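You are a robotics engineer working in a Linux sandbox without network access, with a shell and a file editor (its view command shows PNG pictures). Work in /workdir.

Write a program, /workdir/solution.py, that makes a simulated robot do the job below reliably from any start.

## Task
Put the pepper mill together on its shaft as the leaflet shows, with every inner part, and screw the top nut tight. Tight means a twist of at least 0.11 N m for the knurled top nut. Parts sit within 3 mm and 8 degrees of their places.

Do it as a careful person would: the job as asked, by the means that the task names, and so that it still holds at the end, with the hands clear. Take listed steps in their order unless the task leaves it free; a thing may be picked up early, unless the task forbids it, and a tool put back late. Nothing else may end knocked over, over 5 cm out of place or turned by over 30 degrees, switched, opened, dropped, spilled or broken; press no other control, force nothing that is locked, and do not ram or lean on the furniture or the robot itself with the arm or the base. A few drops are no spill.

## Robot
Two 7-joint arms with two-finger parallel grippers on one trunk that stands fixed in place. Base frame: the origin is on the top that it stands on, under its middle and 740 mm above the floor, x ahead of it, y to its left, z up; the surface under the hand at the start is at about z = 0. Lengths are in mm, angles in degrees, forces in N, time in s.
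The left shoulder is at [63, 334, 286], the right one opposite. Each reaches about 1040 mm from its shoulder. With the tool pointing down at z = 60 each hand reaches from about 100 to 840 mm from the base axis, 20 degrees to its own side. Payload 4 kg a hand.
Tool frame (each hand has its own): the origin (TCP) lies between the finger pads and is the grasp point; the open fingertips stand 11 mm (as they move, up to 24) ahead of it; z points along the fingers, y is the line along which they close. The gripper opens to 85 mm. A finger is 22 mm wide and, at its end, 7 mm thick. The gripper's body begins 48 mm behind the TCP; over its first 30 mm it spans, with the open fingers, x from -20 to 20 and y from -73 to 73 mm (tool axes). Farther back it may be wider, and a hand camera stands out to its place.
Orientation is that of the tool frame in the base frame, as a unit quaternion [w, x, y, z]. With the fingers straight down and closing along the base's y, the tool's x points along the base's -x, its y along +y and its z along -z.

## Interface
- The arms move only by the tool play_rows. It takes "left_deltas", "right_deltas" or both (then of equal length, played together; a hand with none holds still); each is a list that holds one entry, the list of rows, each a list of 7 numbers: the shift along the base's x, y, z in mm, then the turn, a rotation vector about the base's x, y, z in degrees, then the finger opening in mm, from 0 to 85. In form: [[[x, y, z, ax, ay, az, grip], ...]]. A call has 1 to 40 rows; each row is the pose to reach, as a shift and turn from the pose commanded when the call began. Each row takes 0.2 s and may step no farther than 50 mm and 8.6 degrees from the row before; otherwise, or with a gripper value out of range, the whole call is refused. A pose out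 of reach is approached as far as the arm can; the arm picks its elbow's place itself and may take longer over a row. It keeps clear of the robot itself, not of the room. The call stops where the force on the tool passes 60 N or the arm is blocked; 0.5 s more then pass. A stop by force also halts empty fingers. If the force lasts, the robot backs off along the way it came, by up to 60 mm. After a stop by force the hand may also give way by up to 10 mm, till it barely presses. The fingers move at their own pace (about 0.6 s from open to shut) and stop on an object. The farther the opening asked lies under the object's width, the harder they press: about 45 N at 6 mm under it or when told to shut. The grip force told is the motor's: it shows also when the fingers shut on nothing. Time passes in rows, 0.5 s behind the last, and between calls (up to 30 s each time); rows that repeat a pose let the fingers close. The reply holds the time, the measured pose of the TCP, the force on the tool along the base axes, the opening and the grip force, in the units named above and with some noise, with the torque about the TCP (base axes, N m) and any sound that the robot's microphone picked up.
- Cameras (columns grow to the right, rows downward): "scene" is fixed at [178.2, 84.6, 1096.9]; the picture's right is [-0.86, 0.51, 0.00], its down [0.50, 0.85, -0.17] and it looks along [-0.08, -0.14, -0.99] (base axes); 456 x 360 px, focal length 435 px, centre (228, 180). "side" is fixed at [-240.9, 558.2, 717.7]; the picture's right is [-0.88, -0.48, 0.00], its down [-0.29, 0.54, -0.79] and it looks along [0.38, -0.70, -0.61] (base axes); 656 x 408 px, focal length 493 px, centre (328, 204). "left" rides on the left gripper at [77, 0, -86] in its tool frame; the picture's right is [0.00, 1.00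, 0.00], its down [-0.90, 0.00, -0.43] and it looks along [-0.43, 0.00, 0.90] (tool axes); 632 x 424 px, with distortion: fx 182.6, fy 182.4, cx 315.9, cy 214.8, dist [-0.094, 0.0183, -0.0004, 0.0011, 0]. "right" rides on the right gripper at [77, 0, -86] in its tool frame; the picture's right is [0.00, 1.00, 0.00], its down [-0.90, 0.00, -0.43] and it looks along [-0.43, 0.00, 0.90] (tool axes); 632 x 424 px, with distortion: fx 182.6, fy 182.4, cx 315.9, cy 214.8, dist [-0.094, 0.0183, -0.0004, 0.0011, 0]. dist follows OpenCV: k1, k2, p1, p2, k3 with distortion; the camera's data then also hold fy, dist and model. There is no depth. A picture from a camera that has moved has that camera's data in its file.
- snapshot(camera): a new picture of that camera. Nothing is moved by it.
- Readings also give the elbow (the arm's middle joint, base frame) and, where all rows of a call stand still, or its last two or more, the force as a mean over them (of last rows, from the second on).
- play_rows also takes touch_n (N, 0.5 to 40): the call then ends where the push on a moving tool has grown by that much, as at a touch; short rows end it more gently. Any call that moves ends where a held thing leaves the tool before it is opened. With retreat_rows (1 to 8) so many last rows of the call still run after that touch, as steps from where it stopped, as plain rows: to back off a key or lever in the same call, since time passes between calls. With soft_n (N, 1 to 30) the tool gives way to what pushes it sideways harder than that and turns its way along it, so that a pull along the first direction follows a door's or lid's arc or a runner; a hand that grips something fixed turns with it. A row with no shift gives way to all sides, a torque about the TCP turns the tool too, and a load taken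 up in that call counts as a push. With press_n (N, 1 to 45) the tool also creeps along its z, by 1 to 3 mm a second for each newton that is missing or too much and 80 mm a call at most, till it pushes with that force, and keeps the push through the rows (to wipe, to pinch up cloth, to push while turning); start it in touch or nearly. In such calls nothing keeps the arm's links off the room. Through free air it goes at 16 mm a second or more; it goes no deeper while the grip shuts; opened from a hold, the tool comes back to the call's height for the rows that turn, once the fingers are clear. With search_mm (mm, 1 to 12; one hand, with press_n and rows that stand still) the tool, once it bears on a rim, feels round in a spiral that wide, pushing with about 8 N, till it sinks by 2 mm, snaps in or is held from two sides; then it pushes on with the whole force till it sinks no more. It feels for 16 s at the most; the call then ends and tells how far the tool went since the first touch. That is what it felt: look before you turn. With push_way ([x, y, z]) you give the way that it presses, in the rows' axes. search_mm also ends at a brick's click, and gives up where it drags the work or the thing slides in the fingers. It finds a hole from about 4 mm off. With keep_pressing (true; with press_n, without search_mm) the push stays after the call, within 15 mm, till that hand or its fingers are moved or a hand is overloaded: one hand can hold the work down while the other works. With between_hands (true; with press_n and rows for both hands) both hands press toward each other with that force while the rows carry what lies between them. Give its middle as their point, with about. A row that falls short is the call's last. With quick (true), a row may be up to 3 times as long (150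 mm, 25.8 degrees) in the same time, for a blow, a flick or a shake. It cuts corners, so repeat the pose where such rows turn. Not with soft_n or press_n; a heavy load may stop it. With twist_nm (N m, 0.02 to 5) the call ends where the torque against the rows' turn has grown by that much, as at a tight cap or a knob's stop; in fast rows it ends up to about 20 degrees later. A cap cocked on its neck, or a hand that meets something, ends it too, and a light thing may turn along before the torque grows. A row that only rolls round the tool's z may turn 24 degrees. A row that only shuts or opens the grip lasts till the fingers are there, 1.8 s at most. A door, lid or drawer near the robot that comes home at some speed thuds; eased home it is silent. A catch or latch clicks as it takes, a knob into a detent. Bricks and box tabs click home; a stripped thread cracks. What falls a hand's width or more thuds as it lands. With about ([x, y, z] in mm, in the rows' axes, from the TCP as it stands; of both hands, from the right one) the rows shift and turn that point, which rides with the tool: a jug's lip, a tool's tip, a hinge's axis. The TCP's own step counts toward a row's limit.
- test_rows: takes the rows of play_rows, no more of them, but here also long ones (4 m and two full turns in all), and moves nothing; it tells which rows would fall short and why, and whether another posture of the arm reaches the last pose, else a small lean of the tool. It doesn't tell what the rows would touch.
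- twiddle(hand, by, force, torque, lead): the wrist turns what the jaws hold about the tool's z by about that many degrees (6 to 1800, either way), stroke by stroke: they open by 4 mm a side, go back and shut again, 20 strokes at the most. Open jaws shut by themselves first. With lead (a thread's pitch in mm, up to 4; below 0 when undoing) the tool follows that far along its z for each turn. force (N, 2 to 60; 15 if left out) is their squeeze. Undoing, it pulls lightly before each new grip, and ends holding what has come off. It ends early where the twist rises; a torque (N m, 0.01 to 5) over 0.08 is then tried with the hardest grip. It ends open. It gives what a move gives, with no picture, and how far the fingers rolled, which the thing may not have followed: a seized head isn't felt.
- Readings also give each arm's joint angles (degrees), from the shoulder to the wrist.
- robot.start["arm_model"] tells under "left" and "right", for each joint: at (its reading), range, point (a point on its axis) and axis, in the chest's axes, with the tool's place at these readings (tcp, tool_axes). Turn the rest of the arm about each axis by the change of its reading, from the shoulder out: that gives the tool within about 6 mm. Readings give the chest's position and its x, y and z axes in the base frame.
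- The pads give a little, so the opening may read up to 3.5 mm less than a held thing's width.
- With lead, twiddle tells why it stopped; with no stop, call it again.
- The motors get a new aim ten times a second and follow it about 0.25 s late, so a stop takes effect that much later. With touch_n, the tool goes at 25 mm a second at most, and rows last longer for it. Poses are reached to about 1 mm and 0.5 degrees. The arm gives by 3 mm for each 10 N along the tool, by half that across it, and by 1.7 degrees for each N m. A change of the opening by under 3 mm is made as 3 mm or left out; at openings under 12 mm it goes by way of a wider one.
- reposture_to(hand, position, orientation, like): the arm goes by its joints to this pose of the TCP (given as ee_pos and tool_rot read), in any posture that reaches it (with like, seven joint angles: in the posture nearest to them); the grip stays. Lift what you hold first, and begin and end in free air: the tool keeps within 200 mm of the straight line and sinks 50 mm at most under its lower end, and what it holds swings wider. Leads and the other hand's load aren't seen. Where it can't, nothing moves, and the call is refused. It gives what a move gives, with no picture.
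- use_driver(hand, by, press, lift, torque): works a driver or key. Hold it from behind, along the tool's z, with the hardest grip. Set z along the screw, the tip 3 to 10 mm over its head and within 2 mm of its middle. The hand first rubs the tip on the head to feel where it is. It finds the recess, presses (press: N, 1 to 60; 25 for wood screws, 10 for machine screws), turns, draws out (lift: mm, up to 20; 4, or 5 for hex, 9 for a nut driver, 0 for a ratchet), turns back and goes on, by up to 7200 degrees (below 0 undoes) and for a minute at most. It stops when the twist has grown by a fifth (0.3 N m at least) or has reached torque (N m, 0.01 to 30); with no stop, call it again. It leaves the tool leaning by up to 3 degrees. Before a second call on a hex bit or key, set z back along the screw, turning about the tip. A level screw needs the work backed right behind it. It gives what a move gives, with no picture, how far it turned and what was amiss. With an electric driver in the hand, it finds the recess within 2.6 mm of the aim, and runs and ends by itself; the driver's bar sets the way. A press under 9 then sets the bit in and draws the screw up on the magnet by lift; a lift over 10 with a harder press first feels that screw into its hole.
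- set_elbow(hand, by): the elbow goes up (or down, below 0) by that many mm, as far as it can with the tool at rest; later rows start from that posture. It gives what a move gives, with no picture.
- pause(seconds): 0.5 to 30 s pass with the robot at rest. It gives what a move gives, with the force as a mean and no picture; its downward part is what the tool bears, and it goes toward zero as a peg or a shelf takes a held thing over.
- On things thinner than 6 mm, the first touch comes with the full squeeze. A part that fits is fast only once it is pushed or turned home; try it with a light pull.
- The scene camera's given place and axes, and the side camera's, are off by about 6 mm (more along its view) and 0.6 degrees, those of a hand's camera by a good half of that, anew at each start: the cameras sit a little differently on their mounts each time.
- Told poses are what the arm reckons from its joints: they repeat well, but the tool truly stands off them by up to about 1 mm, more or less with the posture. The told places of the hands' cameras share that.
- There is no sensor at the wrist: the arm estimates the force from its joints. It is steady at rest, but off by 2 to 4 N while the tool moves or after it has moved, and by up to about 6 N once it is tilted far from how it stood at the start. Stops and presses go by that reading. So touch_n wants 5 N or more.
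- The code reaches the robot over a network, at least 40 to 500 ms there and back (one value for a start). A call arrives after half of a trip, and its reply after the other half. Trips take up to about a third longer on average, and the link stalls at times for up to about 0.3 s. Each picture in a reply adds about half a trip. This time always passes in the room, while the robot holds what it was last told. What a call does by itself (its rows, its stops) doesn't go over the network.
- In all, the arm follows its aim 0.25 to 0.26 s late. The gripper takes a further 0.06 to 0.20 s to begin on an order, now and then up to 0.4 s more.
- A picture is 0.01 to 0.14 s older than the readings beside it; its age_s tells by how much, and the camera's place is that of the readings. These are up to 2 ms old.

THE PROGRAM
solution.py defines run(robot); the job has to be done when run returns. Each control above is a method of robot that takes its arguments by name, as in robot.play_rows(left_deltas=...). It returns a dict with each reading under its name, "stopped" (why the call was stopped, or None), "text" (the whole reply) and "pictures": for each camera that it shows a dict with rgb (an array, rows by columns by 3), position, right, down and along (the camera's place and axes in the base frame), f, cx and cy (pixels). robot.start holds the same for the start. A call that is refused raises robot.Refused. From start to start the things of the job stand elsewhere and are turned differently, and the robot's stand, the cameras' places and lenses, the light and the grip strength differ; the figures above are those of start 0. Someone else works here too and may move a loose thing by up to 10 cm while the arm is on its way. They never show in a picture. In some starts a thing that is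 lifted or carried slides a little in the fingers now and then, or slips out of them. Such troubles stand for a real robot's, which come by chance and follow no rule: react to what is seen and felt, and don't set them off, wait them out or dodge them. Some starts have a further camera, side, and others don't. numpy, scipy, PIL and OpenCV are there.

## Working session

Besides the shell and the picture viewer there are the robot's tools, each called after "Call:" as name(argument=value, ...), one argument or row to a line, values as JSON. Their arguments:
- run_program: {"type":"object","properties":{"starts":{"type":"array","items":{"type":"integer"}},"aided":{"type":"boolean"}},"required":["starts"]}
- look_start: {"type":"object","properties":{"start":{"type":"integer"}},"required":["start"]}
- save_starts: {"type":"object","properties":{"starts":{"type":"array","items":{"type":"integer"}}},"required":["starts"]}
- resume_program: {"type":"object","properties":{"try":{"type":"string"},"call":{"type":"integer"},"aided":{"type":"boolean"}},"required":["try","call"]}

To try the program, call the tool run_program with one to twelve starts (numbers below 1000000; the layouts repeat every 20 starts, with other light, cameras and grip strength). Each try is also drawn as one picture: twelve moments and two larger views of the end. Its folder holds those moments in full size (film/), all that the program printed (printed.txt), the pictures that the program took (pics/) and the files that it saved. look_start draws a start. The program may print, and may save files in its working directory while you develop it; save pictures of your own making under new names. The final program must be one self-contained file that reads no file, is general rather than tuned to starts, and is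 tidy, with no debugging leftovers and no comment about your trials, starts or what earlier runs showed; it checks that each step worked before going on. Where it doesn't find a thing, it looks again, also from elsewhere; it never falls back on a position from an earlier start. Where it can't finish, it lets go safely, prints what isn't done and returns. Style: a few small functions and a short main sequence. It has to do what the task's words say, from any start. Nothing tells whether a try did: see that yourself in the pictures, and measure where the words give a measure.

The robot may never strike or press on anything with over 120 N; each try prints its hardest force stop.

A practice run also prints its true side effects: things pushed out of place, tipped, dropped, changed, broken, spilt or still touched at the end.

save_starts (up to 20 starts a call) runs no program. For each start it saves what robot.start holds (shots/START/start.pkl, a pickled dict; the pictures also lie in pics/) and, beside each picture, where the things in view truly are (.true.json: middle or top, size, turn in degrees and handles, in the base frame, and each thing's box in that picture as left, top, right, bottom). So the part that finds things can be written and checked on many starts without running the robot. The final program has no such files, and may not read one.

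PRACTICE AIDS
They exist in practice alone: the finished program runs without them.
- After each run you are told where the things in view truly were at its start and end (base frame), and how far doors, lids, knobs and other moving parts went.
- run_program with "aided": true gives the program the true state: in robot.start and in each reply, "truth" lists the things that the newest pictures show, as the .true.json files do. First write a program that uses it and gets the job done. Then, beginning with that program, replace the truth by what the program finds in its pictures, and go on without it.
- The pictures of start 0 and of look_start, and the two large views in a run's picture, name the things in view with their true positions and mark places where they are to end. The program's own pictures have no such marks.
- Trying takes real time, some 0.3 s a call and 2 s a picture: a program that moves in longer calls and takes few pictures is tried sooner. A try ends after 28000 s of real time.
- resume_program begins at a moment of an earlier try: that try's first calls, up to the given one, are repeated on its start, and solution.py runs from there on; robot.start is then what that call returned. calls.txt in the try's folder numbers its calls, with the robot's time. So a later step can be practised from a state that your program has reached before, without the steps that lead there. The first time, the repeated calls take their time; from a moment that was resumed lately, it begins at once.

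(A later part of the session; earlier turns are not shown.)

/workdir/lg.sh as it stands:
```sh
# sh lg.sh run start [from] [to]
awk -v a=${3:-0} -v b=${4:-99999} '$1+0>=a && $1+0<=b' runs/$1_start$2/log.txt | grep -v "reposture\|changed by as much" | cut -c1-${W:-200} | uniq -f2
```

Call:
run_program(
  starts=[29,35,23,26],
  aided=true,
)

```text
start 29: the program ran to its end; ended at 819 s after 405 calls; force stops 0; side effects: none; picture: runs/021_start29/film.png
truly, at the start (base frame, mm): pepper mill foot middle [104.0, -8.0, 80.0], turned 133.0 degrees; grinding cone middle [285.0, 57.0, 8.0], turned -68.0 degrees; grinding ring middle [0.0, 130.0, 9.0], turned -124.0 degrees; mill spring middle [228.0, 53.0, 9.0], turned -19.0 degrees; mill body middle [235.0, -57.0, 46.0], turned 36.0 degrees; maple collar middle [309.0, 253.0, 5.0], turned -36.0 degrees; guide bush middle [256.0, -175.0, 9.0], turned -2.0 degrees; drive disc middle [210.0, 433.0, 5.0], turned 146.0 degrees; mill head middle [201.0, 309.0, 20.0], turned -132.0 degrees; brass collet middle [37.0, -174.0, 4.0], turned 179.0 degrees; knurled top nut middle [81.0, -163.0, 9.0], turned 101.0 degrees; leaflet middle [497.0, 45.0, 133.0], turned -90.0 degrees; walnut spindle middle [260.0, 555.0, 57.0], turned 90.0 degrees
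truly, at the end (base frame, mm): pepper mill foot middle [104.0, -8.0, 80.0], turned 133.0 degrees; grinding cone middle [285.0, 57.0, 8.0], turned -68.0 degrees; grinding ring middle [0.0, 130.0, 9.0], turned -124.0 degrees; mill spring middle [228.0, 53.0, 9.0], turned -19.0 degrees; mill body middle [235.0, -57.0, 46.0], turned 36.0 degrees; maple collar middle [309.0, 253.0, 5.0], turned -36.0 degrees; guide bush middle [256.0, -175.0, 9.0], turned -2.0 degrees; drive disc middle [210.0, 433.0, 5.0], turned 146.0 degrees; mill head middle [201.0, 309.0, 20.0], turned -132.0 degrees; brass collet middle [37.0, -174.0, 4.0], turned 179.0 degrees; knurled top nut middle [81.0, -163.0, 9.0], turned 101.0 degrees; leaflet middle [497.0, 45.0, 133.0], turned -90.0 degrees; padauk handle middle [210.0, -690.0, 40.0], turned 90.0 degrees; boxwood handle middle [210.0, -780.0, 40.0], turned 90.0 degrees; blackwood handle middle [300.0, -690.0, 40.0], turned 90.0 degrees

start 35: the program crashed; ended at 354 s after 148 calls; force stops 0; side effects: mill collar is still touched; picture: runs/021_start35/film.png
truly, at the start (base frame, mm): pepper mill foot middle [211.0, 62.0, 80.0], turned -105.0 degrees; grinding cone middle [272.0, -1.0, 8.0], turned 10.0 degrees; grinding ring middle [310.0, -244.0, 9.0], turned -118.0 degrees; mill spring middle [292.0, -36.0, 9.0], turned -7.0 degrees; mill body middle [140.0, -93.0, 46.0], turned -92.0 degrees; maple collar middle [29.0, 101.0, 5.0], turned -178.0 degrees; guide bush middle [204.0, -118.0, 9.0], turned 81.0 degrees; drive disc middle [75.0, 42.0, 5.0], turned 12.0 degrees; mill head middle [175.0, 302.0, 20.0], turned -44.0 degrees; brass collet middle [-14.0, -161.0, 4.0], turned 65.0 degrees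; knurled top nut middle [162.0, -224.0, 9.0], turned 23.0 degrees; leaflet middle [480.0, 141.0, 133.0], turned -84.0 degrees
truly, at the end (base frame, mm): pepper mill foot middle [211.0, 62.0, 80.0], turned -105.0 degrees; grinding cone middle [272.0, -1.0, 8.0], turned 10.0 degrees; grinding ring middle [202.0, -28.0, 17.0], turned 45.0 degrees; mill spring middle [292.0, -36.0, 9.0], turned -7.0 degrees; mill body middle [140.0, -93.0, 46.0], turned -92.0 degrees; maple collar middle [157.0, -15.0, 195.0], turned 122.0 degrees; guide bush middle [204.0, -118.0, 9.0], turned 81.0 degrees; drive disc middle [75.0, 42.0, 5.0], turned 12.0 degrees; mill head middle [175.0, 302.0, 20.0], turned -44.0 degrees; brass collet middle [-14.0, -161.0, 4.0], turned 65.0 degrees; knurled top nut middle [162.0, -224.0, 9.0], turned 23.0 degrees; leaflet middle [480.0, 141.0, 133.0], turned -84.0 degrees; walnut spindle middle [260.0, 655.0, 57.0], turned 90.0 degrees; walnut spindle middle [260.0, 605.0, 57.0], turned 90.0 degrees; walnut spindle middle [260.0, 705.0, 57.0], turned 90.0 degrees; walnut spindle middle [260.0, 555.0, 57.0], turned 90.0 degrees
Traceback (most recent call last):
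  File "solution.py", line 1453, in run
    cell.dropped.add(part); put_down(cell,arm); refresh(part,axis)
                            ~~~~~~~~^^^^^^^^^^
  File "solution.py", line 1380, in wrapped
    try: r=f(*a,**k)
           ~^^^^^^^^
  File "solution.py", line 1092, in put_down
    arm.go(way, width + 16)
    ~~~~~~^^^^^^^^^^^^^^^^^
  File "solution.py", line 409, in go
    self.travel(way.first, None if self.load else opening)
    ~~~~~~~~~~~^^^^^^^^^^^^^^^^^^^^^^^^^^^^^^^^^^^^^^^^^^^
  File "solution.py", line 382, in travel
    route = self.route(goal, shape_of(max(opening, self.opening), self.load))
  File "solution.py", line 377, in route
    raise Trouble(f"no free way for the {self.name} arm")
<run_path>.Trouble: no free way for the right arm

During handling of the above exception, another exception occurred:

Traceback (most recent call last):
  File "solution.py", line 1457, in run
    if a.load: a.let_go()
               ~~~~~~~~^^
  File "solution.py", line 415, in let_go
    self.move(opening=self.came[1], hold=3)
                      ~~~~~~~~~^^^
TypeError: 'NoneType' object is not subscriptable

start 23: the program crashed; ended at 633 s after 256 calls; force stops 0; side effects: mill collar is still touched; picture: runs/021_start23/film.png
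truly, at the start (base frame, mm): pepper mill foot middle [308.0, -213.0, 80.0], turned -57.0 degrees; grinding cone middle [247.0, 93.0, 8.0], turned 99.0 degrees; grinding ring middle [48.0, 187.0, 9.0], turned -153.0 degrees; mill spring middle [94.0, 246.0, 9.0], turned 153.0 degrees; mill body middle [198.0, -134.0, 46.0], turned 170.0 degrees; maple collar middle [153.0, 358.0, 5.0], turned 148.0 degrees; guide bush middle [281.0, -290.0, 9.0], turned -8.0 degrees; drive disc middle [309.0, -85.0, 5.0], turned 24.0 degrees; mill head middle [94.0, -16.0, 20.0], turned -26.0 degrees; brass collet middle [134.0, -282.0, 4.0], turned -128.0 degrees; knurled top nut middle [81.0, -163.0, 9.0], turned 60.0 degrees; leaflet middle [486.0, -48.0, 133.0], turned -97.0 degrees; blackwood handle middle [300.0, -690.0, 40.0], turned 90.0 degrees; padauk handle middle [210.0, -690.0, 40.0], turned 90.0 degrees; purpleheart handle middle [300.0, -780.0, 40.0], turned 90.0 degrees
truly, at the end (base frame, mm): pepper mill foot middle [308.0, -213.0, 80.0], turned -57.0 degrees; grinding cone middle [247.0, 93.0, 8.0], turned 99.0 degrees; grinding ring middle [200.0, 41.0, 17.0], turned 45.0 degrees; mill spring middle [94.0, 246.0, 9.0], turned 153.0 degrees; mill body middle [198.0, -134.0, 46.0], turned 170.0 degrees; maple collar middle [-49.0, 159.0, 1138.0], turned 14.0 degrees; guide bush middle [281.0, -290.0, 9.0], turned -8.0 degrees; drive disc middle [309.0, -85.0, 5.0], turned 24.0 degrees; mill head middle [94.0, -16.0, 20.0], turned -26.0 degrees; brass collet middle [134.0, -282.0, 4.0], turned -128.0 degrees; knurled top nut middle [81.0, -163.0, 9.0], turned 60.0 degrees; walnut spindle middle [260.0, 655.0, 57.0], turned 90.0 degrees; walnut spindle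 middle [260.0, 605.0, 57.0], turned 90.0 degrees; walnut spindle middle [260.0, 705.0, 57.0], turned 90.0 degrees; walnut spindle middle [260.0, 555.0, 57.0], turned 90.0 degrees; acorn finial middle [140.0, 645.0, 12.0], turned 90.0 degrees
Traceback (most recent call last):
  File "solution.py", line 452, in call
    reply = getattr(self.robot, control)(**arguments)
Refused: row 1 steps farther than a row can; nothing moved

The above exception was the direct cause of the following exception:

Traceback (most recent call last):
  File "solution.py", line 1453, in run
    cell.dropped.add(part); put_down(cell,arm); refresh(part,axis)
                            ~~~~~~~~^^^^^^^^^^
  File "solution.py", line 1380, in wrapped
    try: r=f(*a,**k)
           ~^^^^^^^^
  File "solution.py", line 1092, in put_down
    arm.go(way, width + 16)
    ~~~~~~^^^^^^^^^^^^^^^^^
  File "solution.py", line 409, in go
    self.travel(way.first, None if self.load else opening)
    ~~~~~~~~~~~^^^^^^^^^^^^^^^^^^^^^^^^^^^^^^^^^^^^^^^^^^^
  File "solution.py", line 389, in travel
    stopped = self.play([(tcps[i], turns[int(i)], opening) for i in [*picks, picks[-1], picks[-1]]])
  File "solution.py", line 326, in play
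    stopped = self.cell.call("play_rows", **{f"{self.name}_deltas": [rows]}, **options)
  File "solution.py", line 1356, in call
    r=_call(self,control,**k)
  File "solution.py", line 454, in call
    raise Refusal(f"{control} was refused: {refusal}") from refusal
<run_path>.Refusal: play_rows was refused: row 1 steps farther than a row can; nothing moved

During handling of the above exception, another exception occurred:

Traceback (most recent call last):
  File "solution.py", line 1457, in run
    if a.load: a.let_go()
               ~~~~~~~~^^
  File "solution.py", line 415, in let_go
    self.move(opening=self.came[1], hold=3)
                      ~~~~~~~~~^^^
TypeError: 'NoneType' object is not subscriptable

start 26: the program ran to its end; ended at 2228 s after 909 calls; force stops 0; side effects: none; picture: runs/021_start26/film.png
truly, at the start (base frame, mm): pepper mill foot middle [278.0, 43.0, 80.0], turned 63.0 degrees; grinding cone middle [204.0, -48.0, 8.0], turned 4.0 degrees; grinding ring middle [281.0, -53.0, 9.0], turned 162.0 degrees; mill spring middle [29.0, -62.0, 9.0], turned 99.0 degrees; mill body middle [91.0, -61.0, 46.0], turned 16.0 degrees; maple collar middle [174.0, -142.0, 5.0], turned 102.0 degrees; guide bush middle [287.0, -249.0, 9.0], turned -130.0 degrees; drive disc middle [39.0, 130.0, 5.0], turned -14.0 degrees; mill head middle [189.0, 353.0, 20.0], turned -144.0 degrees; brass collet middle [89.0, -196.0, 4.0], turned -57.0 degrees; knurled top nut middle [283.0, -153.0, 9.0], turned -42.0 degrees; leaflet middle [468.0, 34.0, 133.0], turned -96.0 degrees
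truly, at the end (base frame, mm): pepper mill foot middle [278.0, 43.0, 80.0], turned 63.0 degrees; grinding cone middle [232.0, -14.0, 11.0], turned 29.0 degrees; grinding ring middle [186.0, 28.0, 9.0], turned 84.0 degrees; mill spring middle [29.0, -62.0, 9.0], turned 99.0 degrees; mill body middle [214.0, -200.0, 26.0], turned -27.0 degrees; maple collar middle [169.0, -135.0, 26.0], turned -15.0 degrees; guide bush middle [142.0, 105.0, 16.0], turned -150.0 degrees; drive disc middle [154.0, -30.0, 15.0], turned -30.0 degrees; mill head middle [258.0, 150.0, 27.0], turned 166.0 degrees; brass collet middle [268.0, -50.0, 4.0], turned 15.0 degrees; knurled top nut middle [218.0, 109.0, 10.0], turned 138.0 degrees; leaflet middle [468.0, 34.0, 133.0], turned -96.0 degrees; padauk handle middle [210.0, -690.0, 40.0], turned 90.0 degrees; boxwood handle middle [210.0, -780.0, 40.0], turned 90.0 degrees; blackwood handle middle [300.0, -690.0, 40.0], turned 90.0 degrees
```

```bash
cd /workdir; sh lg.sh 021 29 100 | head -20; echo; sh lg.sh 021 35 100 | grep -v follow; echo; sh lg.sh 021 23 100| grep -v follow; echo;  W=170 sh lg.sh 021 26 100 | grep -v "follow\|grasp" | head -90
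```

```text
 101.9 c40 mount [-2.24, 0.81, 1.19, -0.07, -0.46, 0.11] 6
 101.9 c40 mount [0.94, -2.29, -3.4, 0.12, 0.1, 0.19] 6
 101.9 c40 surveyed {'body': [0.1, 0.0], 'foot': [0.3, 0.3], 'head': [-1.2, 0.9], 'collar': [-1.2, 0.8], 'bush': [0.1, 0.6], 'ring': [-0.9, 1.1], 'disc': [-1.0, 0.9], 'cone': [0.0, 1.0], 'collet': [-0
 101.9 c40 T the grinding ring lies where no hand can take it
 121.0 c43 now [ring true [  0. 130.   9.] z0 tilt 0 yaw -124] expected [0. 0. 1.]
 121.0 c43 T the grinding ring lies where no hand can take it
 127.3 c47 now [ring true [  0. 130.   9.] z0 tilt 0 yaw -124] expected [0. 0. 1.]
 127.3 c47 T the grinding ring lies where no hand can take it
 130.6 c50 now [ring true [  0. 130.   9.] z0 tilt 0 yaw -124] expected [0. 0. 1.]
 130.6 c50 T the grinding ring lies where no hand can take it
 133.9 c53 now [ring true [  0. 130.   9.] z0 tilt 0 yaw -124] expected [0. 0. 1.]
 133.9 c53 T the grinding ring lies where no hand can take it
 137.2 c56 now [ring true [  0. 130.   9.] z0 tilt 0 yaw -124] expected [0. 0. 1.]
 137.2 c56 T the collar lies where no hand can take it
 140.5 c59 now [collar true [309. 253.   5.] z0 tilt 0 yaw -36] expected [0. 0. 1.]
 140.5 c59 T the collar lies where no hand can take it
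 143.9 c62 now [collar true [309. 253.   5.] z0 tilt 0 yaw -36] expected [0. 0. 1.]
 143.9 c62 T the collar lies where no hand can take it
 147.3 c65 now [collar true [309. 253.   5.] z0 tilt 0 yaw -36] expected [0. 0. 1.]
 147.3 c65 T the collar lies where no hand can take it

 109.4 c41 mount [0.88, -2.87, 4.9, 0.0, 0.12, -0.03] 6
 109.4 c41 mount [3.25, 1.59, 8.14, 0.15, 0.31, 0.03] 6
 109.4 c41 surveyed {'body': [-0.3, -0.8], 'foot': [-1.7, -0.5], 'head': [-1.3, -0.9], 'collar': [-0.7, 0.1], 'bush': [-0.6, 0.1], 'ring': [-0.8, 0.1], 'disc': [-1.4, 0.1], 'cone': [-1.8, 0.5], 'colle
 109.4 c41 take ring right score 12 lean 0 at [ 309.2 -243.9    0. ] tilt 0 -> put
 142.3 c52   grasp 33 reads 33.7 41.4 True
 158.3 c58 put down ring [200.1 -30.3   0. ]
 162.7 c61 now [ring true [201. -29.   9.] z0 tilt 0 yaw -74] expected [0. 0. 1.]
 186.3 c72 DATA [ring true [201. -29.   9.] z0 tilt 0 yaw -74]
 186.3 c72 take ring right score 22 lean 30 at [201. -29.   0.] tilt 0 -> put
 203.8 c82   grasp 33 reads 33.3 41.7 True
 225.2 c88 put down ring [199.9 -30.1   0. ]
 231.9 c91 now [ring true [202. -28.  17.] z-6 tilt 90 yaw 45] expected [ 0.7 -0.7  0. ]
 255.5 c102 DATA [ring true [202. -28.  17.] z-6 tilt 90 yaw 45]
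 255.5 c102 no plan
 255.5 c102 take collar right score 19 lean 15 at [ 28.3 101.1   0. ] tilt 0 -> put
 278.8 c115   grasp 51 reads 51.1 40.9 True
 295.4 c121 put down collar [140.1  15.3   0. ]
 301.6 c124 now [collar true [140.  16.   5.] z0 tilt 0 yaw 122] expected [0. 0. 1.]
 330.3 c135 DATA [collar true [140.  16.   5.] z0 tilt 0 yaw 122]
 330.3 c135 take collar right score 35 lean 30 at [140.  16.   0.] tilt 0 -> put
 350.9 c147   grasp 51 reads 51.1 41.1 True
 353.7 c148 TROUBLE in put_down : no free way for the right arm
 353.7 c148 T no free way for the right arm

 109.4 c42 mount [-0.59, 1.35, 2.96, 0.21, -0.08, 0.18] 6
 109.4 c42 mount [-1.9, 0.74, 0.28, 0.29, 0.48, -0.08] 6
 109.4 c42 surveyed {'body': [0.9, 0.7], 'foot': [-0.0, 0.5], 'head': [0.4, 0.5], 'collar': [0.0, 1.7], 'bush': [0.6, 0.1], 'disc': [0.1, 1.0], 'ring': [-0.2, 1.2], 'collet': [0.2, 0.5], 'cone': [-0.3
 109.4 c42 take ring right score 15 lean 15 at [ 47.8 188.2   0. ] tilt 0 -> put
 146.7 c54   grasp 33 reads 33.5 28.1 True
 161.7 c60 put down ring [229.7   0.3   0. ]
 165.6 c63 now [ring true [230.   0.   9.] z0 tilt 0 yaw 179] expected [ 0. -0.  1.]
 196.6 c75 DATA [ring true [230.   0.   9.] z0 tilt 0 yaw 179]
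 196.6 c75 take ring right score 22 lean 30 at [230.   0.   0.] tilt 0 -> put
 215.8 c87   grasp 33 reads 33.2 28.3 True
 237.9 c94 put down ring [199.6  30.4   0. ]
 253.9 c99 now [ring true [199.  31.  17.] z-7 tilt 90 yaw 45] expected [ 0.7 -0.7  0. ]
 287.3 c111 DATA [ring true [199.  31.  17.] z-7 tilt 90 yaw 45]
 287.3 c111 take ring right score 30 lean 30 at [192.6  37.4  16.5] tilt 90 -> put
 307.4 c121   grasp 33 reads 35.6 30.1 True
 327.6 c128 put down ring [200.1  30.5   0. ]
 342.9 c133 now [ring true [199.  31.  17.] z-7 tilt 90 yaw 45 old] expected [ 0. -0. -1.]
 376.4 c145 DATA [ring true [199.  31.  17.] z-7 tilt 90 yaw 45 old]
 376.4 c145 take ring right score 30 lean 30 at [192.6  37.4  16.5] tilt 90 -> put
 400.5 c158   grasp 33 reads 34.1 31.5 True
 419.9 c165 put down ring [199.3  30.4   0. ]
 435.3 c170 now [ring true [186.  28.  17.] z-2 tilt 90 yaw -135] expected [ 0. -0. -1.]
 469.7 c182 DATA [ring true [186.  28.  17.] z-2 tilt 90 yaw -135]
 469.7 c182 take ring right score 36 lean 30 at [179.6  34.4  16.5] tilt 90 -> put
 493.6 c195   grasp 33 reads 36.3 31.4 False
 493.6 c195 TROUBLE in take : the grinding ring is not between the fingers
 493.6 c195 T the grinding ring is not between the fingers
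 501.4 c200 now [ring true [200.  41.  17.] z-6 tilt 90 yaw 45] expected [0. 0. 1.]
 527.4 c211 DATA [ring true [200.  41.  17.] z-6 tilt 90 yaw 45]
 527.4 c211 take collar right score 20 lean 30 at [153.  359.7   0. ] tilt 0 -> put
 550.0 c222   grasp 51 reads 51.1 24.8 True
 574.6 c229 put down collar [229.2 -44.6   0. ]
 578.1 c232 now [collar true [230. -46.   5.] z0 tilt 0 yaw -46] expected [0. 0. 1.]
 598.7 c243 DATA [collar true [230. -46.   5.] z0 tilt 0 yaw -46]
 598.7 c243 take collar right score 22 lean 30 at [230. -46.   0.] tilt 0 -> put
 614.2 c252   grasp 51 reads 51.1 25.3 True
 633.0 c256 TROUBLE in put_down : play_rows was refused: row 1 steps farther than a row can; nothing moved
 633.0 c256 T play_rows was refused: row 1 steps farther than a row can; nothing moved

 108.8 c41 mount [-0.14, 1.03, 3.38, -0.09, 0.19, -0.01] 6
 108.8 c41 mount [4.41, -1.44, -2.77, 0.42, -0.35, 0.3] 6
 108.8 c41 surveyed {'body': [1.3, -0.5], 'foot': [1.2, -0.2], 'head': [1.3, -1.2], 'collar': [1.1, -0.1], 'bush': [0.7, -1.3], 'ring': [1.0, -0.6], 'disc': [2.3, 0.2], '
 150.8 c53 DATA [ring true [281. -53.   9.] z0 tilt 0 yaw 162]
 150.8 c53 take ring right score 22 lean 30 at [282.  -53.6   0. ] tilt 0 -> put
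 190.8 c70 put down ring [184.8  29.9   0. ]
 197.4 c73 now [ring true [186.  31.  17.] z-6 tilt 90 yaw 30] expected [ 0.5 -0.9  0. ]
 227.4 c84 DATA [ring true [186.  31.  17.] z-6 tilt 90 yaw 30]
 227.4 c84 take ring right score 24 lean 30 at [181.5  38.8  16.5] tilt 90 -> put
 278.9 c104 put down ring [185.5  29.9   0. ]
 285.6 c107 now [ring true [186.  29.   9.] z0 tilt 180 yaw 84] expected [ 0. -0. -1.]
 311.0 c118 DATA [ring true [186.  29.   9.] z0 tilt 180 yaw 84]
 351.2 c133 DATA [collar true [ 174. -142.    5.] z0 tilt 0 yaw 102]
 351.2 c133 take collar left score 22 lean 30 at [ 175.1 -142.1    0. ] tilt 0 -> put
 389.1 c149 put down collar [ 170.3 -135.6    0. ]
 398.0 c153 now [collar true [ 169. -135.   26.] z-1 tilt 90 yaw -15] expected [0.3 1.  0. ]
 423.3 c165 DATA [collar true [ 169. -135.   26.] z-1 tilt 90 yaw -15]
 423.3 c165 no plan
 423.3 c165 take disc right score 17 lean 15 at [ 41.3 130.2   0. ] tilt 0 -> put
 476.8 c185 put down disc [245.2 -14.9   0. ]
 479.8 c188 now [disc true [245. -14.   5.] z0 tilt 0 yaw -74] expected [ 0. -0.  1.]
 505.8 c199 DATA [disc true [245. -14.   5.] z0 tilt 0 yaw -74]
 505.8 c199 take disc left score 26 lean 30 at [245. -14.   0.] tilt 0 -> put
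 557.0 c219 put down disc [154.6 -30.4   0. ]
 568.4 c223 now [disc true [154. -30.  15.] z-2 tilt 90 yaw -30] expected [0.5 0.9 0. ]
 598.3 c235 DATA [disc true [154. -30.  15.] z-2 tilt 90 yaw -30]
 598.3 c235 no plan
 598.3 c235 take collet left score 13 lean 0 at [  89.8 -196.1    0. ] tilt 0 -> put
 645.2 c252 put down collet [245.1 -14.    0. ]
 649.0 c255 now [collet true [244. -15.   4.] z0 tilt 0 yaw -13] expected [0. 0. 1.]
 674.5 c267 DATA [collet true [244. -15.   4.] z0 tilt 0 yaw -13]
 674.5 c267 take collet left score 22 lean 30 at [244. -15.   0.] tilt 0 -> put
 693.9 c279 T stopped in row 2 (left hand): the held thing left the tool; the commanded pose is now the measured one
 703.0 c284 now [collet true [238.  -9.   4.] z0 tilt 0 yaw 2] expected [0. 0. 1.]
 733.5 c296 DATA [collet true [273. -61.   4.] z0 tilt 0 yaw 3]
 733.5 c296 take collet right score 22 lean 30 at [238.  -9.   0.] tilt 0 -> put
 741.2 c300 T the collet is gone from its place
 746.9 c303 now [collet true [273. -61.   4.] z0 tilt 0 yaw 3] expected [0. 0. 1.]
 768.8 c314 DATA [collet true [273. -61.   4.] z0 tilt 0 yaw 3]
 768.8 c314 take collet right score 22 lean 30 at [273. -61.   0.] tilt 0 -> put
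 785.3 c323 TROUBLE in take : the collet is not between the fingers
 785.3 c323 T the collet is not between the fingers
 796.6 c328 now [collet true [270. -55.   4.] z0 tilt 0 yaw 14] expected [0. 0. 1.]
 823.4 c339 DATA [collet true [270. -55.   4.] z0 tilt 0 yaw 14]
 823.4 c339 take collet right score 22 lean 30 at [270. -55.   0.] tilt 0 -> put
 843.4 c351 TROUBLE in take : the collet is not between the fingers
 843.4 c351 T the collet is not between the fingers
 855.1 c356 now [collet true [268. -50.   4.] z0 tilt 0 yaw 15] expected [0. 0. 1.]
 878.1 c367 DATA [collet true [268. -50.   4.] z0 tilt 0 yaw 15]
 914.4 c381 DATA [nut true [ 283. -153.    9.] z0 tilt 0 yaw -42]
 914.4 c381 take nut left score 22 lean 30 at [ 285.1 -153.6    0. ] tilt 0 -> put
 956.6 c399 put down nut [215.3 104.6   0. ]
 963.4 c402 now [nut true [218. 102.  11.] z-2 tilt 90 yaw 150] expected [0.5 0.9 0. ]
1002.4 c415 DATA [nut true [218. 102.  11.] z-2 tilt 90 yaw 150]
1002.4 c415 take nut left score 25 lean 30 at [213.5  94.2  10.5] tilt 90 -> put
1052.6 c434 put down nut [215.7 104.4   0. ]
1062.1 c437 now [nut true [219. 110.  10.] z-4 tilt 149 yaw 138] expected [ 0.  0. -1.]
1097.8 c450 DATA [nut true [219. 110.  10.] z-4 tilt 149 yaw 138]
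1134.5 c463 DATA [cone true [204. -48.   8.] z0 tilt 0 yaw 4]
1134.5 c463 take cone right score 36 lean 45 at [204.9 -48.6   0. ] tilt 0 -> put
1181.9 c479 put down cone [230.6 -15.1   0. ]
1188.0 c482 now [cone true [230. -15.  11.] z-4 tilt 90 yaw -150] expected [ 0.5 -0.9  0. ]
1214.7 c493 DATA [cone true [230. -15.  11.] z-4 tilt 90 yaw -150]
1214.7 c493 take cone right score 33 lean 30 at [226.   -8.1  11. ] tilt 98 -> put
1259.1 c513 put down cone [229.7 -15.3   0. ]
1271.6 c517 now [cone true [230. -15.  11.] z-4 tilt 90 yaw -150 old] expected [-0. -0. -1.]
1298.2 c528 DATA [cone true [230. -15.  11.] z-4 tilt 90 yaw -150 old]
1298.2 c528 take cone right score 33 lean 30 at [226.   -8.1  11. ] tilt 98 -> put
1339.4 c546 put down cone [230.8 -14.4   0. ]
1345.5 c549 now [cone true [229. -12.  10.] z-7 tilt 109 yaw -131] expected [-0. -0. -1.]
1372.1 c560 DATA [cone true [229. -12.  10.] z-7 tilt 109 yaw -131]
1372.1 c560 take cone right score 28 lean 30 at [223.   -6.8  11. ] tilt 98 -> put
1415.2 c579 put down cone [230.  -14.2   0. ]
1426.3 c583 now [cone true [231. -22.   8.] z0 tilt 0 yaw 162] expected [-0. -0. -1.]
1453.0 c594 DATA [cone true [231. -22.   8.] z0 tilt 0 yaw 162]
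1453.0 c594 take cone right score 26 lean 45 at [231. -22.   0.] tilt 0 -> put
1494.2 c612 put down cone [231. -15.   0.]
1500.4 c615 now [cone true [232. -14.  11.] z-4 tilt 90 yaw 29] expected [ 0.5 -0.9  0. ]
1527.0 c626 DATA [cone true [232. -14.  11.] z-4 tilt 90 yaw 29]
1527.0 c626 take bush left score 13 lean 0 at [ 287.7 -250.3    0. ] tilt 0 -> put
1576.0 c646 put down bush [215.3 -74.7   0. ]
1579.4 c649 now [bush true [214. -76.   9.] z0 tilt 0 yaw -86] expected [0. 0. 1.]
1604.4 c661 DATA [bush true [214. -76.   9.] z0 tilt 0 yaw -86]
1604.4 c661 take bush left score 23 lean 30 at [214. -76.   0.] tilt 0 -> put
1646.3 c680 put down bush [140.1  59.9   0. ]
1661.9 c684 now [bush true [120.  31.   9.] z0 tilt 0 yaw 165] expected [0.7 0.7 0. ]
1691.9 c696 DATA [bush true [120.  31.   9.] z0 tilt 0 yaw 165]
1691.9 c696 take bush right score 22 lean 30 at [120.  31.   0.] tilt 0 -> put
1737.7 c716 put down bush [139.9 104.5   0. ]
1747.0 c720 now [bush true [142. 105.  16.] z-6 tilt 90 yaw -150] expected [ 0.5 -0.9  0. ]
```

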